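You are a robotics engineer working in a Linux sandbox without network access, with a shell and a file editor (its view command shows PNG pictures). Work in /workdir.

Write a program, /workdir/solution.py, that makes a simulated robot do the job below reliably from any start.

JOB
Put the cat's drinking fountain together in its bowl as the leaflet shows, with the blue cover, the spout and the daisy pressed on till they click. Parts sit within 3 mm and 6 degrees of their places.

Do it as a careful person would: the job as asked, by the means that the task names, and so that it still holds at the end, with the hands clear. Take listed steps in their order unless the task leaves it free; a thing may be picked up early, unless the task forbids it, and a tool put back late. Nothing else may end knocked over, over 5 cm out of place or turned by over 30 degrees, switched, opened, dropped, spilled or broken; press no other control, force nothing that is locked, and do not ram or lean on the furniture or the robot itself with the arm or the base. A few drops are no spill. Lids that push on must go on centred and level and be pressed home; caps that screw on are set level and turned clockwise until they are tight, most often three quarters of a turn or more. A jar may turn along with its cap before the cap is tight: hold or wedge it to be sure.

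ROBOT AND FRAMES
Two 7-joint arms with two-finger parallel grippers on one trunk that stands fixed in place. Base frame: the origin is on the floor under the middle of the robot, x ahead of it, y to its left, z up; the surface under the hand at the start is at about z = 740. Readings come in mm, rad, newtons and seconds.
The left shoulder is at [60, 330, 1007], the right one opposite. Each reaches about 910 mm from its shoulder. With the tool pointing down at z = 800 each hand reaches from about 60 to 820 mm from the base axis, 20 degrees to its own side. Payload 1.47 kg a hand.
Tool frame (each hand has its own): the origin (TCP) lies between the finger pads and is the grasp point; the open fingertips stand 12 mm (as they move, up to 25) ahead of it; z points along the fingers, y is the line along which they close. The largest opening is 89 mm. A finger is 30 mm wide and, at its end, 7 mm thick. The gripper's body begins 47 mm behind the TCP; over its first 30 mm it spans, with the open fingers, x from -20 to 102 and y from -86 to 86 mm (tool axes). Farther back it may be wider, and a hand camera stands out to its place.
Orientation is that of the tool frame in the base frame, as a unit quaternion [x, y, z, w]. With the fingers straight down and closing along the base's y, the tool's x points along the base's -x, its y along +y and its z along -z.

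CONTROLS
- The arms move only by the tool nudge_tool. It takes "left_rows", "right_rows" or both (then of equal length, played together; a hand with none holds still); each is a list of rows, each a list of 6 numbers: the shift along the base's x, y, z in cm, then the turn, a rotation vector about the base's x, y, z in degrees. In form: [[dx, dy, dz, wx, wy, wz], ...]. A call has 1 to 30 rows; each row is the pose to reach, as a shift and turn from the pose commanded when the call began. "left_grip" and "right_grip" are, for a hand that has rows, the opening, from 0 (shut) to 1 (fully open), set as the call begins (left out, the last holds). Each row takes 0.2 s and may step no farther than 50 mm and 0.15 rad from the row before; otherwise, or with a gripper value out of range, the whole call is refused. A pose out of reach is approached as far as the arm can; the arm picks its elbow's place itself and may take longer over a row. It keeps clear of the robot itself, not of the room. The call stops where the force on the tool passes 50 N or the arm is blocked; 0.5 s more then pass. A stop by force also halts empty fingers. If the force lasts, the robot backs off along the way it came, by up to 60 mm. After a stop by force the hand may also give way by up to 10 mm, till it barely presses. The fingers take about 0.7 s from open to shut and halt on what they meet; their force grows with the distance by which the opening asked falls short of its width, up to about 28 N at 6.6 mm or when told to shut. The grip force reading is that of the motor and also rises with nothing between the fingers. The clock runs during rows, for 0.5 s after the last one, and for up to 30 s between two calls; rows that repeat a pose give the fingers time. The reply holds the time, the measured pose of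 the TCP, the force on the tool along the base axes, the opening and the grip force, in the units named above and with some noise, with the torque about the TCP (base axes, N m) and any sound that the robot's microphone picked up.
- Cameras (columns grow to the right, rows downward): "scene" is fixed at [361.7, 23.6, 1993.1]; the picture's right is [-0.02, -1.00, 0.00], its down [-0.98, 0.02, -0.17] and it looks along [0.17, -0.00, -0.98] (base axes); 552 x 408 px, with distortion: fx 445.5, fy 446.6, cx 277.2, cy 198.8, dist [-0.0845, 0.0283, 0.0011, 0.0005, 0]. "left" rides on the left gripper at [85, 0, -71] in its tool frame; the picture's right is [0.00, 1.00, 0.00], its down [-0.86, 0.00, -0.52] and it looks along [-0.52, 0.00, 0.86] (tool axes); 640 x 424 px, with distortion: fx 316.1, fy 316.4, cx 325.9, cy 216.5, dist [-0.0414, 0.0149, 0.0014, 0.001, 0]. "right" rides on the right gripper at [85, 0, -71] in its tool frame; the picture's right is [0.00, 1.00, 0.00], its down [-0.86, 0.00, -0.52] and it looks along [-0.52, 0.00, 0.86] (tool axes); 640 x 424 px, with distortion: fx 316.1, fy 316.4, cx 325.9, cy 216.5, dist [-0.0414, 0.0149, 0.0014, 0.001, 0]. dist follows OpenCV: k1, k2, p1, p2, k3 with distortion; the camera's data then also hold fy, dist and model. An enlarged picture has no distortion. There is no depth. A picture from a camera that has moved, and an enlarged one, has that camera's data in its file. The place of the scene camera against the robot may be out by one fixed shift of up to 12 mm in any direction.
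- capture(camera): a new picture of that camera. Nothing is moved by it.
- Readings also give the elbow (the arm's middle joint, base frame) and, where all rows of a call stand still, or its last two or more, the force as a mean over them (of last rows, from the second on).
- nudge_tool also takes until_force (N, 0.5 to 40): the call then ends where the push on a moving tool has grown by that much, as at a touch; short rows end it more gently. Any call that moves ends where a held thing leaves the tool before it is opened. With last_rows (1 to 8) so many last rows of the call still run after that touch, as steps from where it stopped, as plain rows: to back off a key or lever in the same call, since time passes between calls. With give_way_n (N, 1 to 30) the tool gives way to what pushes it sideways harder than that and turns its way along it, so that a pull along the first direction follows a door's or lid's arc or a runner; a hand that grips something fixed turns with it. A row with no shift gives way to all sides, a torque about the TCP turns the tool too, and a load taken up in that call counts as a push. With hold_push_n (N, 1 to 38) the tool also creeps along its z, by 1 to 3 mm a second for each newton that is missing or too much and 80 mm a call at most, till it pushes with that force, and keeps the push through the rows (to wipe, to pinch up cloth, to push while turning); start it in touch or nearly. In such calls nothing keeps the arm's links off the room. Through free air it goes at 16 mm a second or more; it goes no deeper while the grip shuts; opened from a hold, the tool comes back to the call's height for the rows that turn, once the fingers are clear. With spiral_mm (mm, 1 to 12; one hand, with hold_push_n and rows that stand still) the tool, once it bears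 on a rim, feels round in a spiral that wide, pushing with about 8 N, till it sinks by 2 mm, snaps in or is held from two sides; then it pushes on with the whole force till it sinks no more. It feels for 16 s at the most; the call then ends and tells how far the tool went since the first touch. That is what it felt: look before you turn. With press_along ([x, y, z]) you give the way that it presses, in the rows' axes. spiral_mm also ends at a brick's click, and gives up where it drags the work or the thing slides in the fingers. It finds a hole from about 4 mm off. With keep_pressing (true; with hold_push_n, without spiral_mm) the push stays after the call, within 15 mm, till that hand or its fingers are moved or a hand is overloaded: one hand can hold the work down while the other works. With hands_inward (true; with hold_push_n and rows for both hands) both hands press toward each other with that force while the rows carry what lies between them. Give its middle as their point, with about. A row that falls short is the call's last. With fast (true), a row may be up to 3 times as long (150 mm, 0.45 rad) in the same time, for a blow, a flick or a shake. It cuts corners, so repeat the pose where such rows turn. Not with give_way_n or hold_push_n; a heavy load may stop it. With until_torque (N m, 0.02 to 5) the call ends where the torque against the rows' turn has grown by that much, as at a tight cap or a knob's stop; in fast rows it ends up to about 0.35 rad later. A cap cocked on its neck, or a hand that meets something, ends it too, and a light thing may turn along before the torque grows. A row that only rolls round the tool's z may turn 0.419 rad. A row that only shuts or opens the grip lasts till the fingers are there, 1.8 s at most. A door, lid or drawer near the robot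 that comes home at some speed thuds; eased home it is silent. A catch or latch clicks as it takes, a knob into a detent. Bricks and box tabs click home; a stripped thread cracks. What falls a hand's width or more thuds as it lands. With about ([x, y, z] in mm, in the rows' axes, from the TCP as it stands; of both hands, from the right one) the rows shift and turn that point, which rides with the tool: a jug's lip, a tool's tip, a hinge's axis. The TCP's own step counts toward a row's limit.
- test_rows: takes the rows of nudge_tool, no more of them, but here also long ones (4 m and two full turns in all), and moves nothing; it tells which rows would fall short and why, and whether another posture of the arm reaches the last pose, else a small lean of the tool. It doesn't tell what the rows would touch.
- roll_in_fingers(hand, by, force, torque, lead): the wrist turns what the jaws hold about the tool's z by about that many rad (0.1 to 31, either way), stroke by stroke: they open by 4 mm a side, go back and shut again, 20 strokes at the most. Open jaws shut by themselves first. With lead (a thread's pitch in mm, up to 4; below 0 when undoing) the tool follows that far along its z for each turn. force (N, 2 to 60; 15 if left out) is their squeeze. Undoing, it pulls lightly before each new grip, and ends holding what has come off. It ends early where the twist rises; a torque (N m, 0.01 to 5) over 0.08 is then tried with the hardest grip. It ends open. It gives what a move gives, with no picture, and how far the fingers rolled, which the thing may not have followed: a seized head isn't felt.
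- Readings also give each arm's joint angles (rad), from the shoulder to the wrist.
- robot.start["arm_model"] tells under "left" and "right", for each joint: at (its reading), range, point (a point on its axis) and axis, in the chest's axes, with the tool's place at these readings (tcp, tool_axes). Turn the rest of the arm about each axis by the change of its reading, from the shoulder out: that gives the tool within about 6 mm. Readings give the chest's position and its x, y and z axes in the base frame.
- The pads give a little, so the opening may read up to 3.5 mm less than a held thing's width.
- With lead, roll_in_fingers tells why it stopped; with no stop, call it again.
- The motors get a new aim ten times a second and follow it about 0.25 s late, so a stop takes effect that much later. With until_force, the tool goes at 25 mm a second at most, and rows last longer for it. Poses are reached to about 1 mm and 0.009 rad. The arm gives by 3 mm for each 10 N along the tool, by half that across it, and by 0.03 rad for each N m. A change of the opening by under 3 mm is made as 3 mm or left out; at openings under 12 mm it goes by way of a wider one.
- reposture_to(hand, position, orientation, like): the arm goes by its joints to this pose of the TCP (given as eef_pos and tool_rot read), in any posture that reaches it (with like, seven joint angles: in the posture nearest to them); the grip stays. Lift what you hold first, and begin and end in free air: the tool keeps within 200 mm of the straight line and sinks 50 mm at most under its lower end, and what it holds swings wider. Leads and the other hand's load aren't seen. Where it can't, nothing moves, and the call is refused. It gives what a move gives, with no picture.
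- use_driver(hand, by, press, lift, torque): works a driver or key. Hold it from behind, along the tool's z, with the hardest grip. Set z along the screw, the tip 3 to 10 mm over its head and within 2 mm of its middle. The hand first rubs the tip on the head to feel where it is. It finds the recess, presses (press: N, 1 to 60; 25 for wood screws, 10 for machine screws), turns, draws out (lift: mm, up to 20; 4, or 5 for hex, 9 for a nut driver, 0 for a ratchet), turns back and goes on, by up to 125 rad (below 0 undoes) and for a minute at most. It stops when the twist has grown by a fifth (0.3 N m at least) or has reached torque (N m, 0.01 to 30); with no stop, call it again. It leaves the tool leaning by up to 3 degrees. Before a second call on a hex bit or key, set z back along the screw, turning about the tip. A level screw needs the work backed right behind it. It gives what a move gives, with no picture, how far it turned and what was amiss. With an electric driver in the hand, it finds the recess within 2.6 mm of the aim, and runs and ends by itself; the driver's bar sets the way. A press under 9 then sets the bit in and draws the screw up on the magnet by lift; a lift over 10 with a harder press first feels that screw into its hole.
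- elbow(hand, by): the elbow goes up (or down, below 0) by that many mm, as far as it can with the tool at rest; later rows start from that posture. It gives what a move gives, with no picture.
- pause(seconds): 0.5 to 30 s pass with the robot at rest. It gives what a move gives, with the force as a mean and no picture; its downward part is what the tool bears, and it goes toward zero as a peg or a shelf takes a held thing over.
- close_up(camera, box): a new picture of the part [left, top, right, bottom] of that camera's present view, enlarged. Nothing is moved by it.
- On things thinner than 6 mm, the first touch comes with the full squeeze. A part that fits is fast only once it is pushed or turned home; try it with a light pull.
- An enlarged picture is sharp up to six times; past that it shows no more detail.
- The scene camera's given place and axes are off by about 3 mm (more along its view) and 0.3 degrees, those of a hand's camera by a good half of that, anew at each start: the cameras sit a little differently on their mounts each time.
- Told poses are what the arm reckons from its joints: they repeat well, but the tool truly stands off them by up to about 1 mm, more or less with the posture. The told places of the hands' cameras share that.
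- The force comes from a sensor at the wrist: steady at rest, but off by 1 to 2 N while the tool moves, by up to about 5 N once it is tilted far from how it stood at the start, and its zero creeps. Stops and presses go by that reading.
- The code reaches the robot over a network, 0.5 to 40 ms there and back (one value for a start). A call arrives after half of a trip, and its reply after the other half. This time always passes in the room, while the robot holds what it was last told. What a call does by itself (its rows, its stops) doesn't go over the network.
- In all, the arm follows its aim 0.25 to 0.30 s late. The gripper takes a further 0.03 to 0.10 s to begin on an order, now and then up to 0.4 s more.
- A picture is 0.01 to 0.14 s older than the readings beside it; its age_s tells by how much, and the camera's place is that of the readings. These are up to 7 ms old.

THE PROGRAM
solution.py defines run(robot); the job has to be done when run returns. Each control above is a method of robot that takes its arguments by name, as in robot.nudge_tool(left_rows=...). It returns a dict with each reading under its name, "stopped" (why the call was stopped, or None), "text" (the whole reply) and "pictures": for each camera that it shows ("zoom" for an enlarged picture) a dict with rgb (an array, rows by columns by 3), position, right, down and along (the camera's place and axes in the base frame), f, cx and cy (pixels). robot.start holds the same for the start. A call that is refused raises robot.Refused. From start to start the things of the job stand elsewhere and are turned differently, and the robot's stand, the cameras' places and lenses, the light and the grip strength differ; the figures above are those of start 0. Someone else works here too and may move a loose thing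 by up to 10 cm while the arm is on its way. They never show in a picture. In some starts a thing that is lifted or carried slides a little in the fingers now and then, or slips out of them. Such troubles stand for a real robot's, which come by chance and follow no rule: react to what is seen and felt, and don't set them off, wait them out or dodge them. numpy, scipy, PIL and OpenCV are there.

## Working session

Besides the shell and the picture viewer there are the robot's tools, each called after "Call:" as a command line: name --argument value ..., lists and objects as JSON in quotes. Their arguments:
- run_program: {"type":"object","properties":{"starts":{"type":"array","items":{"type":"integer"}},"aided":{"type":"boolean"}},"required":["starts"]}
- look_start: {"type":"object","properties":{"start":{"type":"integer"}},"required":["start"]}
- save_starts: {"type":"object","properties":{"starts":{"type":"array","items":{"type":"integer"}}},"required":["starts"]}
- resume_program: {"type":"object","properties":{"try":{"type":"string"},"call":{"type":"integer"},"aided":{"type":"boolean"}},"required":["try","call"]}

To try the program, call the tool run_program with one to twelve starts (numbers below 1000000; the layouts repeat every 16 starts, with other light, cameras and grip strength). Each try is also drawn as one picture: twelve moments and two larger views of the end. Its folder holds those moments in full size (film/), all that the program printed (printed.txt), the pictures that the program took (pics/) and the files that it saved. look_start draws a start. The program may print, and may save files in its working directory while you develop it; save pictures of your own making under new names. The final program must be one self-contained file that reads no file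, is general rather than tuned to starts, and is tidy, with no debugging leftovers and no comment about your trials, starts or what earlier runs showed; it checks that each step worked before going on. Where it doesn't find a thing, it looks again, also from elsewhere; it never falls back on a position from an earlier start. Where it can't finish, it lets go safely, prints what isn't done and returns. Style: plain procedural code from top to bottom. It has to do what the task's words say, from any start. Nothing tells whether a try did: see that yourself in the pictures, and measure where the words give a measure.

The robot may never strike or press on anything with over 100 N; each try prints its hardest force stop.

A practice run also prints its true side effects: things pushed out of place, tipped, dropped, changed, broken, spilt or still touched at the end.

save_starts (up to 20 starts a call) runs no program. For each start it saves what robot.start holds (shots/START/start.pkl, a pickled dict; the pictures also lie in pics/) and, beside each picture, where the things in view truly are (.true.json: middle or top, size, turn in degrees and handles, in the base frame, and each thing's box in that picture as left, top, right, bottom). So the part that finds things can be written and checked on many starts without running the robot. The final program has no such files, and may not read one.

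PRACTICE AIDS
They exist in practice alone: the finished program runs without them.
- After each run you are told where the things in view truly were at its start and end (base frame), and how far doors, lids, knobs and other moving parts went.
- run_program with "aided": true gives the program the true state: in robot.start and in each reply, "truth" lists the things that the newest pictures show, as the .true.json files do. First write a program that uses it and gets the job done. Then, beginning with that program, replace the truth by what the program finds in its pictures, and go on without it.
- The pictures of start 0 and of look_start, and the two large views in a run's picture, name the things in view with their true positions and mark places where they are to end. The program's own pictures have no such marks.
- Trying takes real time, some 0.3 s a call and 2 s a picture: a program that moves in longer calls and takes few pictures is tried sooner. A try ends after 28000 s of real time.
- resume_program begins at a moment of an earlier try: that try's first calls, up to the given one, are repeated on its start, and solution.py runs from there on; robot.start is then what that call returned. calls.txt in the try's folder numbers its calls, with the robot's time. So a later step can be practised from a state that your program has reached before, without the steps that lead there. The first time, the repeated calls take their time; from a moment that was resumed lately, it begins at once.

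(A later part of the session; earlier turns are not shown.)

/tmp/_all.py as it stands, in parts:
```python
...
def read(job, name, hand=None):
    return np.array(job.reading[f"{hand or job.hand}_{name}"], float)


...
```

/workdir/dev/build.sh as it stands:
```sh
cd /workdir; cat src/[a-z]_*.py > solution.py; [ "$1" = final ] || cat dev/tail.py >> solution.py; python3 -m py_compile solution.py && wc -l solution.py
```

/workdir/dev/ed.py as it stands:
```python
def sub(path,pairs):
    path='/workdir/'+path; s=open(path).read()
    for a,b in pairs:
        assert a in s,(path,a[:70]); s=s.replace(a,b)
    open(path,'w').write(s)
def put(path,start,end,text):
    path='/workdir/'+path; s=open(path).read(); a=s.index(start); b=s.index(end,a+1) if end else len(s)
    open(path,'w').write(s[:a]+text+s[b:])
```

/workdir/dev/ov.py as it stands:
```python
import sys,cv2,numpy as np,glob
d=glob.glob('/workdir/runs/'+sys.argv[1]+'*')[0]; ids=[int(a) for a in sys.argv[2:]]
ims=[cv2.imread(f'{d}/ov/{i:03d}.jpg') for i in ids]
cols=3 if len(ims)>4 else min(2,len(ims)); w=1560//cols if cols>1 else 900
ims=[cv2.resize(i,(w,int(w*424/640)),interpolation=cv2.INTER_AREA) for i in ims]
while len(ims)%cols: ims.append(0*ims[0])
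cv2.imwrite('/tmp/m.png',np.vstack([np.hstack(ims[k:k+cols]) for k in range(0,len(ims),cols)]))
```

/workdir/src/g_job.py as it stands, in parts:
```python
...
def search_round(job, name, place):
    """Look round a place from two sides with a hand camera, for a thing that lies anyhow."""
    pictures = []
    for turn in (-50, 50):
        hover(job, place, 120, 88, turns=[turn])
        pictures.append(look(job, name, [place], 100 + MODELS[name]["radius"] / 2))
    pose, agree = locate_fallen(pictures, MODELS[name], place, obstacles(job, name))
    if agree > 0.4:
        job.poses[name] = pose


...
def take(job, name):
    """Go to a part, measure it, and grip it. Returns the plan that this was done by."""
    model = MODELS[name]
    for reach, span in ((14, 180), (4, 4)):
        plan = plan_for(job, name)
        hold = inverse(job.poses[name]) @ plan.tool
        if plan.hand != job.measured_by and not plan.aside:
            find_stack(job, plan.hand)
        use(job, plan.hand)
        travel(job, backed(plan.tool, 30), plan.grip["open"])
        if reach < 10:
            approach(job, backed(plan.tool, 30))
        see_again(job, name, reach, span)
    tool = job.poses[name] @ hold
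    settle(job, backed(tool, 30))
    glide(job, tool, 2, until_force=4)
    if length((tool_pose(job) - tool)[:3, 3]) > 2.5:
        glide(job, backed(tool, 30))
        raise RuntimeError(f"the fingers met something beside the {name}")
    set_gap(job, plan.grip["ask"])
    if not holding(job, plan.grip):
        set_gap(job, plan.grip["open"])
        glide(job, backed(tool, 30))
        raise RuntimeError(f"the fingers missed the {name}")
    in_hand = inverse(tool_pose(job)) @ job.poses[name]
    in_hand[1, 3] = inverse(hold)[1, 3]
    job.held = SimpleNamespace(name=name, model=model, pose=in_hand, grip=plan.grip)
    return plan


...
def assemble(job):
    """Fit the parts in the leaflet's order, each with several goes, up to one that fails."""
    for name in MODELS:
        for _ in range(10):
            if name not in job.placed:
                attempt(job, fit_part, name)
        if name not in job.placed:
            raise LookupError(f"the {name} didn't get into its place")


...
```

```bash
cd /workdir && python3 - <<'EOF'
exec(open('dev/ed.py').read())
sub('src/g_job.py',[('if agree > 0.4:','if agree > 0.5:'),
('for reach, span in ((14, 180), (4, 4)):','for reach, span in ((24 if name in job.last_seen else 14, 180), (4, 4)):'),
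('for _ in range(10):\n            if name not in job.placed','for _ in range(14):\n            if name not in job.placed')])
EOF
cat dev/mkdrop.sh; cat dev/stat.py; sh dev/build.sh
```

```text
# usage: mkdrop.sh "names list" CARRY FRAC SEED
cd /workdir; sh dev/build.sh; sed -e "s/NAMES/$1/" -e "s/CARRY/$2/" -e "s/FRAC/$3/" -e "s/SEED/$4/" dev/drop.py >> solution.py; python3 -c "import solution"; rm -rf log.txt ov
import sys,glob,re
import numpy as np
from collections import defaultdict
low=defaultdict(list); q=defaultdict(list); pr=defaultdict(list); td=defaultdict(list); qh=defaultdict(list)
for pat in sys.argv[1:]:
  for d in sorted(glob.glob(f'/workdir/runs/{pat}*')):
    part=None; seq=[]; lastF=0; tag=d.split('/')[-1]
    for l in open(d+'/log.txt'):
        m=re.search(r'PART (.*) call',l)
        if m: part=m[1]
        m=re.search(r'lowered to (\S+)',l)
        if m: seq.append(float(m[1]))
        m=re.search(r'eased (\w+) (\S+)',l)
        if m:
            low[part].append('/'.join('%.1f'%s for s in seq)+('' if abs(seq[-1]-float(m[2]))<0.2 else '>'+m[2])+('' if m[1]=='True' else 'FAIL')); seq=[]
        if 'PART' in l: seq=[]
        m=re.search(r'F \[(\S+), (\S+), (\S+)\].*snap',l)
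        if m: pr[part].append(float(m[3]))
        m=re.search(r'measure (\D+?) .*#(\d+) q (\S+) n (\d+) (None|\[)',l)
        if m and (float(m[3])<0.62): q[m[1]].append(f'{tag[4:]}#{m[2]}:{m[3]}/{m[4]}({part[:3]})')
        m=re.findall(r'#(\d+) q (\S+)',l) if '  held' in l else None
        if m and max(float(x[1]) for x in m[-3:])<0.62: qh[part].append(f'{tag[4:]}#{m[-1][0]}:{max(float(x[1]) for x in m[-3:])}')
        m=re.search(r'held .*moved \[(.*?)\] \[(.*?)\]',l)
        if m:
            a=np.array(m[1].split(),float); b=np.array(m[2].split(),float)
            if np.abs(a).max()>2 or np.abs(b).max()>3: td[part].append(f'{tag[4:]}@{l.split()[0]}:{a}{b}')
for t,D in (('LOWER',low),('SNAP',pr),('WEAK',q),('WEAKHELD',qh),('SLID',td)):
    print(t)
    for k,v in D.items(): print('  ',k,' '.join(map(str,v)))
1781 solution.py
```

Call:
run_program --starts '[100,101,102,103]' --aided true

```text
start 100: the program ran to its end; ended at 851 s after 496 calls; force stops 0; side effects: none; picture: runs/030_start100/film.png
truly, at the start (base frame, mm): cordless pump motor middle [734.0, 254.0, 756.0], turned 92.0 degrees; pump rotor middle [409.0, 125.0, 753.0], turned -124.0 degrees; foam ring middle [374.0, -136.0, 749.0], turned 86.0 degrees; filter tray middle [735.0, 455.0, 753.0], turned -118.0 degrees; carbon filter middle [520.0, 307.0, 752.0], turned 153.0 degrees; carbon filter middle [473.0, -307.0, 752.0], turned 60.0 degrees; drinking dish middle [769.0, -248.0, 748.0], turned 64.0 degrees; rotor cover middle [470.0, 121.0, 753.0], turned -130.0 degrees; riser spout middle [568.0, -74.0, 779.0], turned -117.0 degrees; plastic daisy middle [435.0, -28.0, 754.0], turned -57.0 degrees; fountain bowl middle [630.0, 100.0, 785.0], turned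 -90.0 degrees
truly, at the end (base frame, mm): cordless pump motor middle [631.0, 99.0, 764.0], turned 90.0 degrees; pump rotor middle [631.0, 99.0, 775.0], turned -90.0 degrees; foam ring middle [631.0, 98.0, 787.0], turned 146.0 degrees; filter tray middle [631.0, 100.0, 813.0], turned -90.0 degrees; carbon filter middle [631.0, 142.0, 815.0], turned 90.0 degrees; drinking dish middle [631.0, 98.0, 838.0], turned 94.0 degrees; rotor cover middle [631.0, 99.0, 792.0], turned -117.0 degrees; riser spout middle [631.0, 99.0, 832.0], turned -91.0 degrees; plastic daisy middle [631.0, 99.0, 875.0], turned -30.0 degrees
Setback: the motor is no longer where it was.
Setback: the motor slipped out of the fingers.
The fountain is together.

start 101: the program ran to its end; ended at 783 s after 463 calls; force stops 0; side effects: none; picture: runs/030_start101/film.png
truly, at the start (base frame, mm): cordless pump motor middle [608.0, 270.0, 756.0], turned -58.0 degrees; pump rotor middle [777.0, 176.0, 753.0], turned -129.0 degrees; foam ring middle [462.0, 102.0, 749.0], turned 110.0 degrees; filter tray middle [749.0, 474.0, 753.0], turned 1.0 degrees; carbon filter middle [407.0, 215.0, 752.0], turned -84.0 degrees; carbon filter middle [572.0, -231.0, 752.0], turned 22.0 degrees; drinking dish middle [788.0, -247.0, 748.0], turned 17.0 degrees; rotor cover middle [565.0, 457.0, 753.0], turned -37.0 degrees; riser spout middle [556.0, -38.0, 779.0], turned -101.0 degrees; plastic daisy middle [431.0, -55.0, 754.0], turned 44.0 degrees; fountain bowl middle [630.0, 100.0, 785.0], turned -90.0 degrees
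truly, at the end (base frame, mm): cordless pump motor middle [629.0, 101.0, 764.0], turned -90.0 degrees; pump rotor middle [629.0, 100.0, 775.0], turned -150.0 degrees; foam ring middle [629.0, 100.0, 787.0], turned 155.0 degrees; filter tray middle [630.0, 101.0, 813.0], turned -90.0 degrees; carbon filter middle [630.0, 59.0, 815.0], turned -90.0 degrees; carbon filter middle [630.0, 144.0, 815.0], turned 90.0 degrees; drinking dish middle [629.0, 100.0, 838.0], turned 47.0 degrees; rotor cover middle [629.0, 101.0, 792.0], turned -51.0 degrees; riser spout middle [629.0, 101.0, 832.0], turned -85.0 degrees; plastic daisy middle [629.0, 101.0, 875.0], turned 90.0 degrees
The fountain is together.

start 102: the program ran to its end; ended at 814 s after 484 calls; force stops 0; side effects: none; picture: runs/030_start102/film.png
truly, at the start (base frame, mm): cordless pump motor middle [721.0, 116.0, 756.0], turned 43.0 degrees; pump rotor middle [546.0, 85.0, 753.0], turned -147.0 degrees; foam ring middle [811.0, -45.0, 749.0], turned -117.0 degrees; filter tray middle [768.0, 337.0, 753.0], turned 115.0 degrees; carbon filter middle [433.0, -10.0, 752.0], turned 173.0 degrees; carbon filter middle [527.0, -347.0, 752.0], turned -28.0 degrees; drinking dish middle [745.0, -379.0, 748.0], turned 61.0 degrees; rotor cover middle [476.0, 342.0, 753.0], turned -38.0 degrees; riser spout middle [594.0, -195.0, 779.0], turned -65.0 degrees; plastic daisy middle [464.0, -206.0, 754.0], turned 109.0 degrees; fountain bowl middle [630.0, -50.0, 785.0], turned -90.0 degrees
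truly, at the end (base frame, mm): cordless pump motor middle [629.0, -50.0, 764.0], turned 90.0 degrees; pump rotor middle [630.0, -50.0, 775.0], turned -147.0 degrees; foam ring middle [628.0, -50.0, 787.0], turned -116.0 degrees; filter tray middle [629.0, -51.0, 813.0], turned 90.0 degrees; carbon filter middle [630.0, -93.0, 815.0], turned -90.0 degrees; carbon filter middle [629.0, -9.0, 815.0], turned 90.0 degrees; drinking dish middle [629.0, -51.0, 838.0], turned 77.0 degrees; rotor cover middle [629.0, -50.0, 792.0], turned -67.0 degrees; riser spout middle [629.0, -50.0, 832.0], turned -50.0 degrees; plastic daisy middle [629.0, -50.0, 875.0], turned 91.0 degrees
Setback: the motor is no longer where it was.
The fountain is together.

start 103: the program ran to its end; ended at 786 s after 458 calls; force stops 0; side effects: none; picture: runs/030_start103/film.png
truly, at the start (base frame, mm): cordless pump motor middle [439.0, -53.0, 756.0], turned 65.0 degrees; pump rotor middle [474.0, 113.0, 753.0], turned -163.0 degrees; foam ring middle [648.0, -221.0, 749.0], turned -171.0 degrees; filter tray middle [741.0, 196.0, 753.0], turned 0.0 degrees; carbon filter middle [512.0, 343.0, 752.0], turned -177.0 degrees; carbon filter middle [449.0, -173.0, 752.0], turned 69.0 degrees; drinking dish middle [751.0, -398.0, 748.0], turned -102.0 degrees; rotor cover middle [597.0, 248.0, 753.0], turned 172.0 degrees; riser spout middle [754.0, -62.0, 779.0], turned -67.0 degrees; plastic daisy middle [816.0, -75.0, 754.0], turned -10.0 degrees; fountain bowl middle [630.0, 0.0, 785.0], turned -90.0 degrees
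truly, at the end (base frame, mm): cordless pump motor middle [631.0, -1.0, 764.0], turned 90.0 degrees; pump rotor middle [630.0, 0.0, 775.0], turned -143.0 degrees; foam ring middle [631.0, 0.0, 787.0], turned 174.0 degrees; filter tray middle [631.0, -1.0, 813.0], turned 90.0 degrees; carbon filter middle [631.0, 41.0, 815.0], turned 90.0 degrees; carbon filter middle [631.0, -43.0, 815.0], turned -90.0 degrees; drinking dish middle [631.0, -2.0, 838.0], turned -72.0 degrees; rotor cover middle [631.0, -1.0, 792.0], turned 158.0 degrees; riser spout middle [631.0, -1.0, 832.0], turned -22.0 degrees; plastic daisy middle [631.0, -1.0, 875.0], turned 30.0 degrees
The fountain is together.
```

View /workdir/runs/030_start100/film.png

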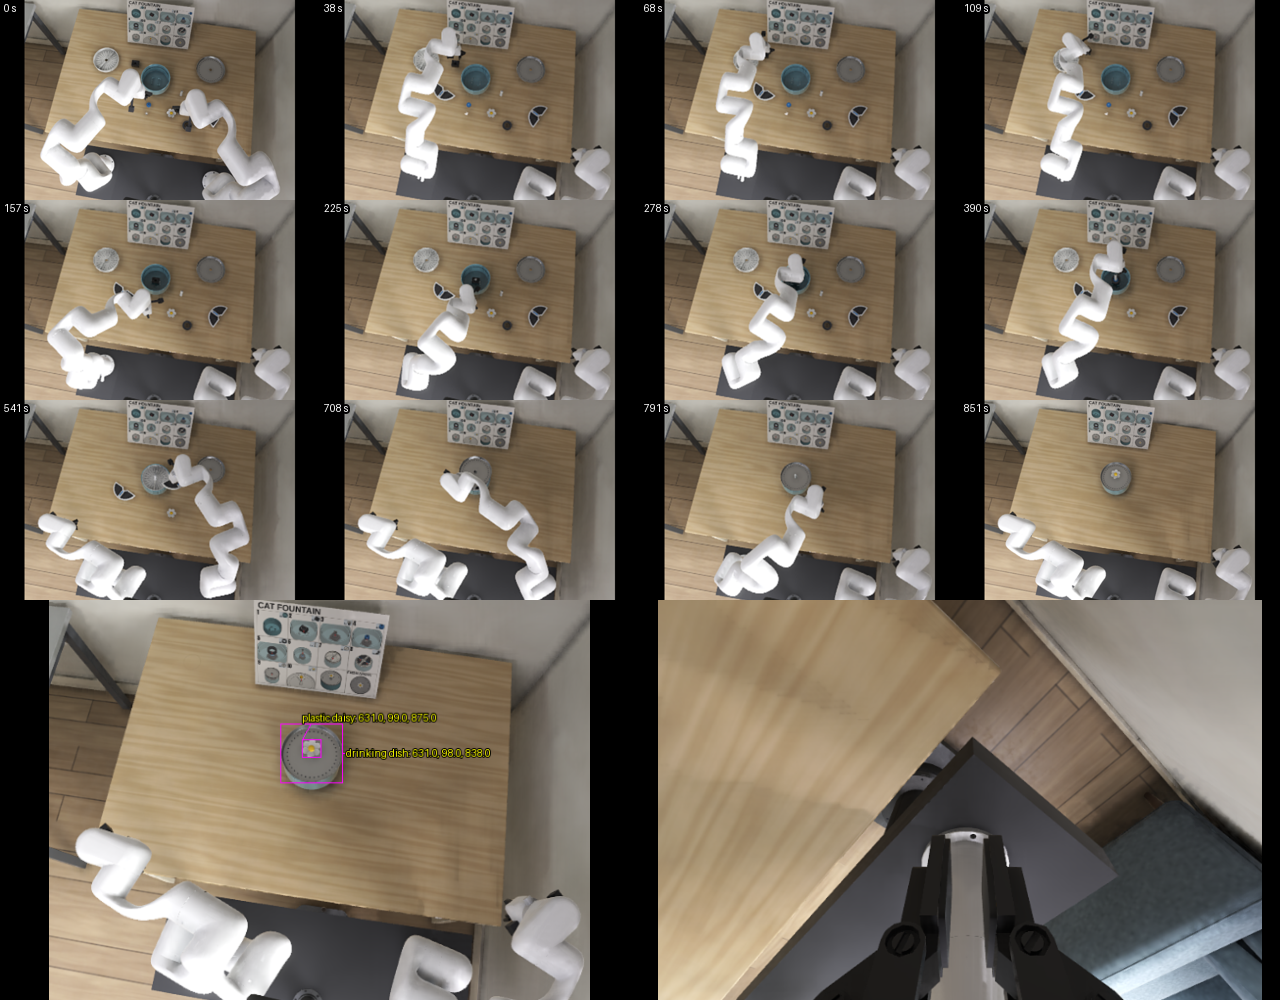

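```bash
cd /workdir && python3 dev/stat.py 030; cat dev/lg.sh; sh dev/lg.sh runs/030_start100 "PART motor" "PART rotor" | cut -c1-220; grep -h "true carbon" runs/030_start100/log.txt
```

```text
LOWER
   motor 0.6 -0.0 0.6 -0.2
   rotor 5.2 7.3 15.2>5.5 14.4>4.0
   cover 1.7 2.1 1.4 1.2
   foam ring -0.4 -0.7 10.3/-0.8 -1.0
   spout 1.9 1.8 2.0 1.6
   tray 0.6 0.5 0.3 -0.5
   first filter 1.5 0.4 1.6 0.6
   second filter 1.3 0.5 1.7 1.2
   dish 21.5/1.9 0.8 1.0 0.2
   daisy 1.4 1.1 1.4 1.5
SNAP
   cover 22.1 18.3 14.3 21.1
   spout 17.0 13.4 18.4 20.1
   daisy 16.9 24.3 31.3 28.1
WEAK
WEAKHELD
SLID
   motor start100@115:[-2.  -0.1  4.5][-0.  -1.1  0.1]
# usage: lg.sh run from [to]
f=$(ls -d /workdir/runs/$1 | head -1)/log.txt
sed -n "/$2/,/${3:-ZZZZ}/p" $f | sed -e 's/stopped in row.*heard/heard/' -e 's/ \[.stopped in row.*//' -e 's/stopped in row \([0-9]*\) ([a-z]* hand): the force on the tool changed/touch \1/' -e 's/  */ /g' -e 's/\[ /[/g' -e 's/\. / /g' -e 's/None \[\]//' | cut -c1-165
  851   true carbon filter [631.0, 142.0, 815.0] 90.0 0 [803.0, 827.0]
  851   true carbon filter [630.0, 58.0, 815.0] -90.0 0 [803.0, 827.0]ls: cannot access '/workdir/runs/runs/030_start100': No such file or directory
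sed: can't read /log.txt: No such file or directory
```

```bash
cd /workdir && sh dev/lg.sh 030_start100 "PART motor" "PART rotor"; sh dev/lg.sh 030_start102 "PART rotor" "PART cover"; cat dev/drop.py
```

```text
 34 PART motor call 19 real 38
 34 plan 0.3s motor left final grip 0 w 50 66 [734.6 254 776 ] beta 8 tilt 0 far 603 -> [631 100 748.]
 38 measure motor #4 q 0.94 n 382 [734.9 253.4 740 ] yaw -88.3 lean 0.0 moved [0.3 -0.6 0 ] | true d [0.9 -0.6] z 740.0 yaw 92.0 tilt 0
 38 plan 0.3s motor left final grip 0 w 50 66 [734.9 253.4 776 ] beta 8 tilt 0 far 604 -> [631 100 748.]
 45 measure motor #5 q 0.00 n 373 None moved 
 45 PRINT Setback: the motor is no longer where it was.
 45 PART motor call 26 real 49
 52 survey 10s moto[790 337.] roto[409 123.] cove[470 120.] foam[376 -139.] spou[571 -76.] tray[735 456.] firs[476 -310.] seco[521 306.] dish[773 -249.] dais[436 -30
 52 plan 0.6s motor left final grip 0 w 50 66 [795.9 337.6 777.5] beta 1 tilt 12 far 610 -> [631 100 748.]
 61 measure motor #6 q 0.91 n 369 #7 q 0.90 n 370 #8 q 0.74 n 68 #9 q 0.57 n 91 #10 q 0.98 n 103 [790.4 336.5 740 ] yaw -88.0 lean 0.0 moved [0.4 -0.9 -0 ] | true d 
 61 plan 0.5s motor left final grip 0 w 50 66 [796.2 336.7 777.5] beta 1 tilt 12 far 611 -> [631 100 748.]
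 69 measure motor #11 q 0.78 n 379 [789.6 336.4 740 ] yaw -88.1 lean 0.0 moved [-0.8 -0.1 0 ] | true d [0.6 -0.6] z 740.0 yaw 92.0 tilt 0
 75 took motor gap 50.0 in hand [-13.3 0 35.4]
 75 reply [795.0, 337.0, 846.8] F [0.3, 0.1, -0.1] gap 0.0 he held thing left the tool; the commanded p []
 77 PRINT Setback: the motor slipped out of the fingers.
 77 PART motor call 44 real 80
 84 survey 10s moto[822 329.]180 roto[409 123.] cove[470 120.] foam[376 -139.] spou[571 -76.] tray[735 456.] firs[476 -310.] seco[521 306.] dish[773 -249.] dais[436 
 84 plan 1.4s motor left STAGE90 grip 1 w 40 56 [817.2 332.6 767.7] beta -39 tilt 50 far 567 -> [390 498 765.]
 93 measure motor #12 q 0.94 n 95 #13 q 0.75 n 377 #14 q 0.66 n 70 #15 q 0.79 n 214 #16 q 0.94 n 95 [822.4 327.8 739.8] yaw -39.7 lean 0.8 moved [0.6 -1.1 -33.2] | t
 93 plan 0.6s motor left final grip 1 w 40 56 [818.9 331.1 776.1] beta -40 tilt 19 far 626 -> [631 100 748.]
 102 measure motor #17 q 0.78 n 361 [822.7 327.9 740 ] yaw -39.7 lean 0.0 moved [0.4 0.1 0 ] | true d [0.7 -0.1] z 740.0 yaw 140.0 tilt 0
 109 took motor gap 40.0 in hand [-7.9 -0 35.8]
 115 held #18 q 0.36 n 337 #19 q 0.78 n 325 #20 q 0.78 n 325 moved [-2 -0.1 4.5] [-0 -1.1 0.1] gap 40.0 | true d [0.2 -1.2] z 839.0 yaw 140.0 tilt 1
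 122 held #21 q 0.82 n 325 #22 q 0.73 n 325 #23 q 0.76 n 325 moved [-0 0.1 0.2] [-0.1 0 -0.1] gap 40.0 | true d [0.1 -0.4] z 844.0 yaw 90.0 tilt 0
 123 measure bowl #24 q 0.85 n 341 [630.1 98.9 740.2] yaw -89.9 lean 0.0 moved [-1.2 -0.9 0.2] | true d [0.1 -1 ] z 740.0 yaw -90.0 tilt 0
 131 held #25 q 0.78 n 325 #26 q 0.73 n 325 #27 q 0.74 n 325 moved [-0.1 0 0.1] [-0 -0 -0.1] gap 40.0 | true d [0.2 -1 ] z 761.0 yaw 90.0 tilt 0
 132 measure bowl #28 q 0.91 n 100 [629.9 99.6 740.5] yaw -89.9 lean 0.0 moved [-0.2 0.7 0.5] | true d [-0.1 -0.4] z 740.0 yaw -90.0 tilt 0
 136 reply [630.1, 105.1, 790.0] F [0.7, -0.4, -0.1] gap 40.0 touch; the commanded pose now lies on the ro []
 140 lowered to 0.6 off [0.3 0 ] F [0.7 -0.4 -0.1]
 140 eased True 0.6
 149 measure bowl #29 q 0.77 n 362 [630.3 98.8 740.1] yaw -89.9 lean 0.1 moved [0.4 -0.8 0.1] | true d [0.3 -1.2] z 740.0 yaw -90.0 tilt 0
 150 measure motor #30 q 0.86 n 393 [630.9 98.8 748 ] yaw -90.1 lean 0.6 moved [0.7 -0 -0 ] | true d [0.8 -1.1] z 748.0 yaw 90.0 tilt 0
 150 PART rotor call 91 real 169
 129 PART rotor call 77 real 140
 129 plan 1.1s rotor left final grip 0 w 18.3 34 [548 84.8 779.3] beta -0 tilt 0 far 471 -> [631 -50 762.]
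 134 measure rotor #26 q 0.95 n 186 [546.6 85.1 740 ] yaw -27.2 lean 0.0 moved [-1.4 0.4 -0 ] | true d [0.6 0.1] z 740.0 yaw -147.0 tilt 0
 134 plan 1.1s rotor left final grip 0 w 18.3 34 [546.6 85.1 779.3] beta -1 tilt 0 far 469 -> [631 -50 762.]
 141 measure rotor #27 q 0.97 n 192 [546.4 85.1 740 ] yaw -27.5 lean 0.0 moved [-0.2 -0.1 -0 ] | true d [0.4 0.1] z 740.0 yaw -147.0 tilt 0
 146 took rotor gap 18.3 in hand [0.6 -0 39.2]
 152 held #28 q 0.81 n 148 #29 q 1.00 n 148 #30 q 0.81 n 148 moved [-0.3 0.2 -0.3] [-0.2 0.2 0 ] gap 18.3 | true d [-0.3 0.1] z 848.0 yaw -147.0 tilt 0
 156 held #31 q 0.98 n 148 #32 q 0.99 n 148 #33 q 0.97 n 148 moved [0.2 -0.2 0 ] [0.4 0.7 -0 ] gap 18.3 | true d [0.2 -0.1] z 848.0 yaw -149.0 tilt 0
 158 measure motor #34 q 0.86 n 388 [630.8 -50.5 748 ] yaw 89.9 lean 0.0 moved [0.2 -0.4 -0 ] | true d [0.8 -0.5] z 748.0 yaw 90.0 tilt 0
 163 held #35 q 0.99 n 148 #36 q 0.99 n 148 #37 q 0.99 n 148 moved [-0 0.2 0 ] [-0.4 -0 0 ] gap 18.3 | true d [0.3 -0.1] z 787.0 yaw -150.0 tilt 1
 165 measure motor #38 q 0.83 n 212 [630.7 -50.6 748 ] yaw 90.5 lean 0.0 moved [-0.1 -0 0 ] | true d [0.7 -0.6] z 748.0 yaw 90.0 tilt 0
 168 reply [631.0, -50.5, 816.2] F [-0.3, -0.1, 0.1] gap 18.3 touch; the commanded pose now lies on the ro []
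 172 lowered to 15.2 off [0.1 0.2] F [-0.3 -0.1 0.1]
 172 reply [630.7, -50.2, 806.5] F [-0.1, 0.3, 0.8] gap 18.3 t sank and bears again, or is held from two ['the left tool went since the first touch: [-1.0, 0.4, -10.
 174 eased True 5.5
 182 measure motor #39 q 0.82 n 333 [630.3 -50.9 748 ] yaw 90.0 lean 0.0 moved [-0.4 -0.4 -0 ] | true d [0.3 -0.9] z 748.0 yaw 90.0 tilt 0
 183 measure rotor #40 q 0.93 n 143 [630.5 -50.3 762 ] yaw -26.9 lean 0.2 moved [0.2 0.6 -0 ] | true d [0.5 -0.4] z 762.0 yaw -147.0 tilt 0
 183 PART cover call 114 real 203

# ---- provoked drops (development only)
_DROP=dict(names=NAMES,done=set(),rng=None)
_travel=travel
def travel(job,tool,gap=None):
    h=job.held
    if h and h.name in _DROP['names'] and h.name not in _DROP['done']:
        if _DROP['rng'] is None: _DROP['rng']=np.random.default_rng(int(abs(job.poses['bowl'][0,3]*1000))+SEED)
        r=_DROP['rng']; now=tool_pose(job); first_call=length((tool-now)[:3,3])<1
        if first_call: _DROP['mode']=r.random()<CARRY
        if first_call and not _DROP['mode']:
            _DROP['done'].add(h.name); up=r.uniform(8,(overhead(job,now)-now)[2,3]); glide(job,raised(job.hand,now,up),15)
        elif not first_call:
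            _DROP['done'].add(h.name); ps=path(job.hand,now,overhead(job,tool),28,True); follow(job,ps[:1+int(len(ps)*r.uniform(0.1,FRAC))])
        if h.name in _DROP['done']:
            _log('DROP',h.name,_pose(tool_pose(job)@h.pose))
            job.robot.nudge_tool(**{job.hand+'_rows':[[0]*6]*3,job.hand+'_grip':min(1,(h.grip['width']+6)/FULLY_OPEN)})
            set_gap(job,h.grip['ask'])
            if job.held: measure_held(job)
    return _travel(job,tool,gap)
```

```bash
cd /workdir && sh dev/mkdrop.sh "list(MODELS)" 0.3 0.5 7
```

```text
1781 solution.py
```

Call:
run_program --starts '[104,107,109,110]' --aided true

```text
start 104: the program ran to its end; ended at 1480 s after 767 calls; force stops 0; side effects: none; picture: runs/031_start104/film.png
truly, at the start (base frame, mm): cordless pump motor middle [622.0, 360.0, 756.0], turned -98.0 degrees; pump rotor middle [525.0, -115.0, 753.0], turned -63.0 degrees; foam ring middle [543.0, -199.0, 749.0], turned 171.0 degrees; filter tray middle [795.0, 262.0, 753.0], turned 93.0 degrees; carbon filter middle [457.0, 39.0, 752.0], turned -180.0 degrees; carbon filter middle [461.0, -357.0, 752.0], turned -167.0 degrees; drinking dish middle [710.0, -440.0, 748.0], turned -121.0 degrees; rotor cover middle [591.0, 194.0, 753.0], turned -27.0 degrees; riser spout middle [721.0, -191.0, 779.0], turned -60.0 degrees; plastic daisy middle [824.0, -59.0, 754.0], turned -113.0 degrees; fountain bowl middle [680.0, -50.0, 785.0], turned -90.0 degrees
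truly, at the end (base frame, mm): cordless pump motor middle [679.0, -50.0, 764.0], turned -90.0 degrees; pump rotor middle [678.0, -50.0, 775.0], turned 34.0 degrees; foam ring middle [680.0, -50.0, 787.0], turned 153.0 degrees; filter tray middle [680.0, -50.0, 813.0], turned 88.0 degrees; carbon filter middle [678.0, -92.0, 815.0], turned -92.0 degrees; carbon filter middle [682.0, -8.0, 815.0], turned 88.0 degrees; drinking dish middle [680.0, -50.0, 838.0], turned -77.0 degrees; rotor cover middle [679.0, -50.0, 792.0], turned -41.0 degrees; riser spout middle [679.0, -50.0, 832.0], turned -54.0 degrees; plastic daisy middle [679.0, -50.0, 875.0], turned 149.0 degrees
Setback: the rotor slipped out of the fingers.
Setback: the cover slipped out of the fingers.
Setback: the foam ring doesn't sit in the fingers as it should.
Setback: the foam ring is no longer where it was.
Setback: the spout slipped out of the fingers.
Setback: the tray slipped out of the fingers.
Setback: the first filter slipped out of the fingers.
Setback: the second filter slipped out of the fingers.
Setback: the daisy doesn't sit in the fingers as it should.
Setback: the dish slipped out of the fingers.
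Setback: the daisy doesn't sit in the fingers as it should.
Setback: the daisy is no longer where it was.
The fountain is together.

start 107: the program ran to its end; ended at 1218 s after 656 calls; force stops 0; side effects: none; picture: runs/031_start107/film.png
truly, at the start (base frame, mm): cordless pump motor middle [534.0, -140.0, 756.0], turned 12.0 degrees; pump rotor middle [669.0, 163.0, 753.0], turned 146.0 degrees; foam ring middle [442.0, 38.0, 749.0], turned 179.0 degrees; filter tray middle [743.0, 326.0, 753.0], turned 96.0 degrees; carbon filter middle [534.0, 424.0, 752.0], turned -50.0 degrees; carbon filter middle [522.0, -313.0, 752.0], turned -115.0 degrees; drinking dish middle [865.0, -377.0, 748.0], turned 172.0 degrees; rotor cover middle [543.0, 130.0, 753.0], turned 174.0 degrees; riser spout middle [684.0, -168.0, 779.0], turned -110.0 degrees; plastic daisy middle [770.0, 88.0, 754.0], turned 169.0 degrees; fountain bowl middle [630.0, 0.0, 785.0], turned -90.0 degrees
truly, at the end (base frame, mm): cordless pump motor middle [631.0, 0.0, 764.0], turned 90.0 degrees; pump rotor middle [630.0, 1.0, 775.0], turned -105.0 degrees; foam ring middle [631.0, -1.0, 787.0], turned 119.0 degrees; filter tray middle [631.0, 1.0, 813.0], turned 89.0 degrees; carbon filter middle [632.0, 43.0, 815.0], turned 89.0 degrees; carbon filter middle [632.0, -41.0, 815.0], turned -90.0 degrees; drinking dish middle [865.0, -377.0, 748.0], turned 172.0 degrees; rotor cover middle [631.0, 0.0, 792.0], turned 108.0 degrees; riser spout middle [631.0, 0.0, 832.0], turned -81.0 degrees; plastic daisy middle [770.0, 88.0, 754.0], turned 169.0 degrees
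Setback: the motor slipped out of the fingers.
Setback: the rotor slipped out of the fingers.
Setback: the cover slipped out of the fingers.
Setback: the foam ring doesn't sit in the fingers as it should.
Setback: the foam ring is no longer where it was.
Setback: the spout slipped out of the fingers.
Setback: the tray slipped out of the fingers.
Setback: the first filter slipped out of the fingers.
Setback: the second filter slipped out of the fingers.
Setback: the dish is no longer where it was.
Setback: the dish is no longer where it was.
Setback: the dish is no longer where it was.
Setback: the dish can't be taken where it lies.
Setback: the dish can't be taken where it lies.
Setback: the dish can't be taken where it lies.
Setback: the dish can't be taken where it lies.
Setback: the dish can't be taken where it lies.
Setback: the dish can't be taken where it lies.
Setback: the dish can't be taken where it lies.
Setback: the dish can't be taken where it lies.
Setback: the dish can't be taken where it lies.
Setback: the dish can't be taken where it lies.
Setback: the dish can't be taken where it lies.
Giving up: the dish didn't get into its place.
Not done: the dish is not in place; the daisy is not in place.

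start 109: the program ran to its end; ended at 670 s after 295 calls; force stops 0; side effects: none; picture: runs/031_start109/film.png
truly, at the start (base frame, mm): cordless pump motor middle [388.0, 91.0, 756.0], turned -67.0 degrees; pump rotor middle [808.0, 3.0, 753.0], turned 138.0 degrees; foam ring middle [796.0, -140.0, 749.0], turned 32.0 degrees; filter tray middle [733.0, 253.0, 753.0], turned 176.0 degrees; carbon filter middle [558.0, 144.0, 752.0], turned -6.0 degrees; carbon filter middle [437.0, -350.0, 752.0], turned 7.0 degrees; drinking dish middle [693.0, -440.0, 748.0], turned 36.0 degrees; rotor cover middle [477.0, 4.0, 753.0], turned 48.0 degrees; riser spout middle [655.0, -224.0, 779.0], turned -77.0 degrees; plastic daisy middle [557.0, -249.0, 754.0], turned 40.0 degrees; fountain bowl middle [630.0, -100.0, 785.0], turned -90.0 degrees
truly, at the end (base frame, mm): cordless pump motor middle [630.0, -99.0, 764.0], turned -89.0 degrees; pump rotor middle [835.0, 2.0, 748.0], turned 50.0 degrees; foam ring middle [796.0, -140.0, 749.0], turned 32.0 degrees; filter tray middle [733.0, 253.0, 753.0], turned 176.0 degrees; carbon filter middle [558.0, 144.0, 752.0], turned -6.0 degrees; carbon filter middle [437.0, -350.0, 752.0], turned 7.0 degrees; drinking dish middle [693.0, -440.0, 748.0], turned 36.0 degrees; rotor cover middle [531.0, -153.0, 753.0], turned 86.0 degrees; riser spout middle [655.0, -224.0, 779.0], turned -77.0 degrees; plastic daisy middle [557.0, -249.0, 754.0], turned 40.0 degrees
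Setback: the motor slipped out of the fingers.
Setback: the rotor is no longer where it was.
Setback: the rotor slipped out of the fingers.
Setback: the fingers missed the rotor.
Setback: the fingers missed the rotor.
Setback: the fingers missed the rotor.
Setback: the fingers missed the rotor.
Setback: the fingers missed the rotor.
Setback: the fingers missed the rotor.
Setback: the fingers missed the rotor.
Setback: the fingers missed the rotor.
Setback: the fingers missed the rotor.
Setback: the fingers missed the rotor.
Setback: the fingers missed the rotor.
Setback: the fingers missed the rotor.
Giving up: the rotor didn't get into its place.
Not done: the rotor is not in place; the cover is not in place; the foam ring is not in place; the spout is not in place; the tray is not in place; the first filter is not in place; the second filter is not in place; the dish is not in place; the daisy is not in place.

start 110: the program ran to its end; ended at 1510 s after 787 calls; force stops 0; side effects: none; picture: runs/031_start110/film.png
truly, at the start (base frame, mm): cordless pump motor middle [721.0, 191.0, 756.0], turned 133.0 degrees; pump rotor middle [620.0, 253.0, 753.0], turned -6.0 degrees; foam ring middle [462.0, -23.0, 749.0], turned 12.0 degrees; filter tray middle [774.0, 388.0, 753.0], turned 160.0 degrees; carbon filter middle [418.0, 310.0, 752.0], turned 55.0 degrees; carbon filter middle [479.0, -270.0, 752.0], turned 69.0 degrees; drinking dish middle [742.0, -375.0, 748.0], turned 20.0 degrees; rotor cover middle [500.0, 106.0, 753.0], turned -66.0 degrees; riser spout middle [687.0, -134.0, 779.0], turned -119.0 degrees; plastic daisy middle [822.0, 120.0, 754.0], turned 177.0 degrees; fountain bowl middle [630.0, 50.0, 785.0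], turned -90.0 degrees
truly, at the end (base frame, mm): cordless pump motor middle [630.0, 51.0, 764.0], turned 90.0 degrees; pump rotor middle [630.0, 52.0, 775.0], turned 30.0 degrees; foam ring middle [630.0, 51.0, 787.0], turned 139.0 degrees; filter tray middle [629.0, 51.0, 813.0], turned 90.0 degrees; carbon filter middle [629.0, 93.0, 815.0], turned 90.0 degrees; drinking dish middle [631.0, 50.0, 838.0], turned 64.0 degrees; rotor cover middle [630.0, 51.0, 792.0], turned -37.0 degrees; riser spout middle [630.0, 51.0, 832.0], turned -87.0 degrees; plastic daisy middle [630.0, 51.0, 875.0], turned -150.0 degrees
Setback: the motor slipped out of the fingers.
Setback: the motor doesn't sit in the fingers as it should.
Setback: the rotor slipped out of the fingers.
Setback: the cover slipped out of the fingers.
Setback: the foam ring doesn't sit in the fingers as it should.
Setback: the foam ring is no longer where it was.
Setback: the tray slipped out of the fingers.
Setback: the first filter slipped out of the fingers.
Setback: the second filter slipped out of the fingers.
Setback: the dish slipped out of the fingers.
Setback: the daisy doesn't sit in the fingers as it should.
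Setback: the daisy is no longer where it was.
Setback: the daisy is no longer where it was.
The fountain is together.
```

```bash
cd /workdir && grep -n "survey" runs/031_start107/log.txt | sed -e 's/  */ /g' | sed -e 's/moto.*dish/.. dish/' | cut -c1-120; sh dev/lg.sh 031_start107 "PART dish" | head -40; echo; sh dev/lg.sh 031_start109 "PART rotor" | head -60
```

```text
4: 21 survey 13s bowl[626. -6.] .. dish[ 862. -382.] dais[765. 82.]
16: 82 survey 12s .. dish[ 868. -376.] dais[771. 87.]
41: 194 survey 10s roto[675. 174.]77 cove[544. 129.] foam[444. 36.] spou[ 687. -169.] tray[743. 325.] firs[534. 422.] se
77: 392 survey 10s cove[537. 129.]129 foam[444. 36.] spou[ 687. -169.] tray[743. 325.] firs[534. 422.] seco[ 525. -314.]
123: 534 survey 9s foam[413. 47.] spou[ 687. -169.] tray[743. 325.] firs[534. 422.] seco[ 525. -314.] dish[ 868. -376.] 
147: 622 survey 9s spou[ 689. -248.]91 tray[743. 325.] firs[534. 422.] seco[ 525. -314.] dish[ 868. -376.] dais[771. 87.
188: 757 survey 10s tray[742. 325.] firs[534. 422.] seco[ 525. -314.] dish[ 868. -376.] dais[771. 87.]
214: 876 survey 9s firs[533. 423.] seco[ 525. -314.] dish[ 868. -376.] dais[771. 87.]
241: 1003 survey 9s seco[ 554. -236.] dish[ 868. -376.] dais[771. 87.]
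264: 1093 survey 8s dish[ 868. -376.] dais[771. 87.]
272: 1136 survey 9s dish[ 868. -376.] dais[771. 87.]
280: 1178 survey 9s dish[ 868. -376.] dais[771. 87.]
 1071 PART dish call 591 real 1079
 1071 plan 0.3s dish right final grip 1 w 4 13 [796.5 -304.8 769.4] beta 43 tilt 22 far 604 -> [630 -1 830.]
 1076 measure dish #181 q 0.83 n 511 [865 -376.5 739.4] yaw 0.0 lean 0.1 moved [-2.6 -0.6 -0.6] | true d [-0 0.4] z 740.0 yaw 172.0 tilt 0
 1076 plan 0.3s dish right final grip 1 w 4 13 [793.9 -305.5 768.9] beta 43 tilt 22 far 601 -> [630 -1 830.]
 1085 measure dish #182 q 0.46 n 409 None moved 
 1085 PRINT Setback: the dish is no longer where it was.
 1085 PART dish call 598 real 1089
 1093 survey 8s dish[868 -376.] dais[771 87.]
 1107 fallen 9s dish round [865 -376.5 755 ] #183 q 0.74 n 492 #184 q 0.74 n 488 [865 -379.4 736.4] yaw 0.1 lean 1.6 | true d [0.1 -2.6] z 740.0 yaw 172.0 tilt 0
 1107 plan 0.3s dish right final grip 1 w 4 13 [794.3 -309 768.5] beta 43 tilt 20 far 604 -> [630 -1 830.]
 1119 measure dish #185 q 0.86 n 511 #186 q 0.84 n 511 [865 -376.5 739.4] yaw 0.1 lean 0.1 moved [-0 2.8 -0.6] | true d [-0 0.5] z 740.0 yaw 172.0 tilt 0
 1119 plan 0.3s dish right final grip 1 w 4 13 [793.8 -305.5 768.9] beta 43 tilt 22 far 601 -> [630 -1 830.]
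 1128 measure dish #187 q 0.44 n 407 None moved 
 1128 PRINT Setback: the dish is no longer where it was.
 1128 PART dish call 619 real 1129
 1136 survey 9s dish[868 -376.] dais[771 87.]
 1150 fallen 8s dish round [865 -376.5 755 ] #188 q 0.74 n 490 #189 q 0.74 n 490 [865.1 -378.8 736 ] yaw -0.1 lean 1.0 | true d [0.2 -1.9] z 740.0 yaw 172.0 tilt 0
 1150 plan 0.3s dish right final grip 1 w 4 13 [794.5 -307.9 767.1] beta 43 tilt 21 far 604 -> [630 -1 830.]
 1161 measure dish #190 q 0.82 n 511 #191 q 0.84 n 511 [865 -377.5 738.7] yaw 0.0 lean 0.4 moved [-0.1 1.3 -1.3] | true d [-0 -0.5] z 740.0 yaw 172.0 tilt 0
 1161 plan 0.4s dish right final grip 1 w 4 13 [793.9 -306.5 768.6] beta 43 tilt 22 far 601 -> [630 -1 830.]
 1170 measure dish #192 q 0.39 n 416 None moved 
 1170 PRINT Setback: the dish is no longer where it was.
 1170 PART dish call 640 real 1169
 1178 survey 9s dish[868 -376.] dais[771 87.]
 1193 fallen 12s dish round [865 -377.5 755 ] #193 q 0.74 n 491 #194 q 0.74 n 490 [864.6 -378.1 735.9] yaw -0.1 lean 0.5 | true d [-0.3 -1.1] z 740.0 yaw 172.0 tilt 
 1193 PRINT Setback: the dish can't be taken where it lies.
 1193 PART dish call 654 real 1202
 1193 PRINT Setback: the dish can't be taken where it lies.
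 1193 PART dish call 654 real 1203
 1193 PRINT Setback: the dish can't be taken where it lies.
 1193 PART dish call 654 real 1204
 1193 PRINT Setback: the dish can't be taken where it lies.
 1193 PART dish call 654 real 1204
 1193 PRINT Setback: the dish can't be taken where it lies.
 1193 PART dish call 654 real 1205
 1193 PRINT Setback: the dish can't be taken where it lies.
 1193 PART dish call 654 real 1206
 1193 PRINT Setback: the dish can't be taken where it lies.
 1193 PART dish call 654 real 1206
 1193 PRINT Setback: the dish can't be taken where it lies.

 137 PART rotor call 82 real 141
 137 plan 2.0s rotor left final grip 0 w 18.3 34 [804.8 8.6 783.5] beta -18 tilt 36 far 614 -> [630 -98 762.]
 155 measure bowl #28 q 0.88 n 400 [630.8 -100.8 740.3] yaw -90.3 lean 0.0 moved [0.3 -1.5 0.3] | true d [0.8 -0.8] z 740.0 yaw -90.0 tilt 0
 159 measure rotor #29 q 0.97 n 108 [807.7 2.3 740 ] yaw 17.9 lean 0.0 moved [-1 -2.8 0 ] | true d [-0.3 -0.7] z 740.0 yaw 138.0 tilt 0
 159 plan 1.9s rotor left final grip 0 w 18.3 34 [803.8 5.8 783.6] beta -19 tilt 36 far 615 -> [631 -100 762.]
 167 measure rotor #30 q 0.00 n 108 None moved 
 167 PRINT Setback: the rotor is no longer where it was.
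 167 PART rotor call 93 real 168
 175 survey 10s roto[833 -43.] cove[531 -151.]129 foam[797 -140.] spou[656 -223.] tray[733 255.] firs[436 -351.] seco[557 145.] dish[694 -441.] dais[557 -250.]
 175 plan 1.0s rotor right final grip 0 w 18.3 34 [823.3 -46.2 779.8] beta -2 tilt 28 far 633 -> [631 -100 762.]
 187 measure bowl #31 q 0.77 n 395 [630.1 -98.8 739.5] yaw -89.8 lean 0.0 moved [-0.7 2 -0.5] | true d [0.1 1.1] z 740.0 yaw -90.0 tilt 0
 190 measure rotor #32 q 0.90 n 110 #33 q 0.94 n 112 #34 q 0.37 n 171 #35 q 0.41 n 82 [831.1 -44.5 739.9] yaw 17.8 lean 1.6 moved [-1.7 -1.5 -0.1] | true d [0.1 0.9]
 190 plan 0.9s rotor right final grip 0 w 18.3 34 [821.6 -46.4 779.8] beta -2 tilt 28 far 633 -> [630 -98 762.]
 198 measure rotor #36 q 0.98 n 111 [831.1 -44.1 740 ] yaw 17.9 lean 0.0 moved [0.1 0.4 -0 ] | true d [0.1 0.9] z 740.0 yaw 138.0 tilt 0
 206 took rotor gap 18.4 in hand [-9.2 -0 39.4]
 212 held #37 q 0.98 n 114 #38 q 0.98 n 114 #39 q 0.99 n 114 moved [0 -0.1 0.1] [0.3 -0.1 0.1] gap 18.4 | true d [-0.1 0.6] z 848.0 yaw 138.0 tilt 0
 214 DROP rotor [756.5 -64.1 848.1] yaw 22.5 lean 0.3
 217 PRINT Setback: the rotor slipped out of the fingers.
 217 PART rotor call 122 real 216
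 223 survey 10s roto[836 5.]77 cove[531 -151.]129 foam[797 -140.] spou[656 -223.] tray[733 255.] firs[436 -351.] seco[557 145.] dish[694 -441.] dais[557 -250.]
 223 plan 5.5s rotor left STAGE77 grip 2 w 10.9 27 [827.8 7 769.6] beta 11 tilt 35 far 636 -> [426 10 745.]
 240 measure rotor #40 q 0.84 n 178 #41 q 0.38 n 113 #42 q 0.84 n 178 #43 q 0.47 n 153 [825 6.2 744.9] yaw 54.3 lean 75.7 moved [0.1 -1.4 -0.4] | true d [0.3 -0.3] z
 240 plan 6.0s rotor left STAGE77 grip 2 w 10.9 27 [827.7 5.5 769.4] beta 10 tilt 35 far 636 -> [426 10 745.]
 254 measure rotor #44 q 0.84 n 178 [824.8 6 745.1] yaw 56.0 lean 76.5 moved [-0.2 -0.2 0.1] | true d [0.2 -0.5] z 732.0 yaw 56.0 tilt 77
 266 PRINT Setback: the fingers missed the rotor.
 266 PART rotor call 143 real 270
 266 plan 5.6s rotor left STAGE77 grip 2 w 10.9 27 [827.5 5.2 769.4] beta 11 tilt 35 far 636 -> [426 10 745.]
 279 measure rotor #45 q 0.84 n 177 #46 q 0.39 n 106 #47 q 0.85 n 178 #48 q 0.46 n 135 [824.7 6.1 744.9] yaw 53.1 lean 75.8 moved [-0 0.1 -0.2] | true d [0 -0.7] z 7
 279 plan 5.8s rotor left STAGE77 grip 2 w 10.9 27 [827.6 5.4 769.4] beta 9 tilt 35 far 635 -> [426 10 745.]
 292 measure rotor #49 q 0.85 n 178 [824.5 6.2 745 ] yaw 54.3 lean 76.2 moved [-0.2 0 0.1] | true d [-0.1 -0.6] z 732.0 yaw 54.0 tilt 77
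 302 PRINT Setback: the fingers missed the rotor.
 302 PART rotor call 156 real 310
 302 plan 5.7s rotor left STAGE77 grip 2 w 10.9 27 [827.5 5.3 769.4] beta 9 tilt 35 far 637 -> [426 10 745.]
 315 measure rotor #50 q 0.84 n 178 #51 q 0.38 n 112 #52 q 0.83 n 178 #53 q 0.46 n 152 [824.5 5.6 744.8] yaw 52.1 lean 75.6 moved [-0 -0.5 -0.2] | true d [-0.2 -0.3]
 315 plan 5.5s rotor left STAGE77 grip 2 w 10.9 27 [827.2 4.9 769.2] beta 8 tilt 35 far 635 -> [426 10 745.]
 328 measure rotor #54 q 0.86 n 178 [824.4 5.4 744.9] yaw 53.2 lean 76.0 moved [-0.1 -0.2 0.1] | true d [-0.3 -0.5] z 732.0 yaw 53.0 tilt 77
 338 PRINT Setback: the fingers missed the rotor.
 338 PART rotor call 169 real 350
 338 plan 6.7s rotor left STAGE77 grip 2 w 10.9 27 [827.3 4.5 769.3] beta 8 tilt 35 far 636 -> [426 10 745.]
 350 measure rotor #55 q 0.84 n 179 #56 q 0.45 n 96 #57 q 0.83 n 178 #58 q 0.53 n 151 [824.8 5.6 744.7] yaw 52.0 lean 75.8 moved [0.4 0.1 -0.2] | true d [0.1 -0.4] z
 350 plan 5.9s rotor left STAGE77 grip 2 w 10.9 27 [827.6 4.8 769.1] beta 8 tilt 35 far 635 -> [426 10 745.]
 363 measure rotor #59 q 0.82 n 178 [824.5 5.7 744.8] yaw 53.3 lean 76.1 moved [-0.3 0.1 0.1] | true d [-0.3 -0.2] z 732.0 yaw 53.0 tilt 77
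 375 PRINT Setback: the fingers missed the rotor.
 375 PART rotor call 183 real 392
 375 plan 5.6s rotor left STAGE77 grip 2 w 10.9 27 [827.4 4.7 769.2] beta 8 tilt 35 far 636 -> [426 10 745.]
 387 measure rotor #60 q 0.89 n 178 #61 q 0.38 n 111 #62 q 0.89 n 178 #63 q 0.43 n 150 [824.2 4.4 745.1] yaw 51.1 lean 76.1 moved [-0.3 -1.3 0.3] | true d [0.4 -0.9]
 387 plan 5.7s rotor left STAGE77 grip 2 w 10.9 27 [827.1 3.5 769.5] beta 7 tilt 35 far 636 -> [426 10 745.]
 400 measure rotor #64 q 0.85 n 178 [824.2 4.5 745.1] yaw 51.0 lean 76.2 moved [-0 0.1 -0 ] | true d [0.4 -0.8] z 732.0 yaw 51.0 tilt 77
 409 PRINT Setback: the fingers missed the rotor.
 409 PART rotor call 195 real 434
 409 plan 5.6s rotor left STAGE77 grip 2 w 10.9 27 [827.1 3.6 769.5] beta 7 tilt 35 far 636 -> [426 10 745.]
 422 measure rotor #65 q 0.83 n 178 #66 q 0.42 n 111 #67 q 0.83 n 178 #68 q 0.51 n 150 [824.1 4.3 744.8] yaw 49.2 lean 75.3 moved [-0 -0.2 -0.3] | true d [0.2 -0.1] 
 422 plan 5.5s rotor left STAGE77 grip 2 w 10.9 27 [827.1 3.4 769.4] beta 6 tilt 35 far 636 -> [426 10 745.]
 435 measure rotor #69 q 0.87 n 178 [824.1 4.5 745 ] yaw 51.0 lean 76.1 moved [-0.1 0.2 0.2] | true d [0.2 0.1] z 732.0 yaw 51.0 tilt 77
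 447 PRINT Setback: the fingers missed the rotor.
 447 PART rotor call 210 real 478
 447 plan 6.0s rotor left STAGE77 grip 2 w 10.9 27 [827 3.5 769.4] beta 6 tilt 35 far 636 -> [426 10 745.]
 460 measure rotor #70 q 0.80 n 178 #71 q 0.15 n 110 #72 q 0.81 n 178 #73 q 0.54 n 156 [824 4.2 744.9] yaw 49.5 lean 75.7 moved [-0.1 -0.3 -0.1] | true d [0.1 -0.3] 
 460 plan 6.0s rotor left STAGE77 grip 2 w 10.9 27 [826.7 3.3 769.4] beta 6 tilt 35 far 634 -> [426 10 745.]
 474 measure rotor #74 q 0.88 n 178 [824 4.3 745 ] yaw 50.3 lean 76.1 moved [-0 0.1 0.1] | true d [0.1 -0.2] z 732.0 yaw 50.0 tilt 77
```

```bash
cd /workdir && python3 dev/ov.py 031_start107 181 182 187 192; grep -n "" runs/031_start109/calls.txt | sed -n 136,145p | cut -c1-260; python3 - <<'EOF'
import pickle
exec(open('dev/lib.py').read())
EOF
```

```text
136:136 253.6 s close_up
137:137 254.9 s nudge_tool
138:138 256.0 s nudge_tool
139:139 257.2 s nudge_tool
140:140 261.4 s nudge_tool
141:141 262.9 s nudge_tool
142:142 264.5 s nudge_tool
143:143 266.3 s nudge_tool
144:144 276.8 s nudge_tool
145:145 278.0 s nudge_tool
```

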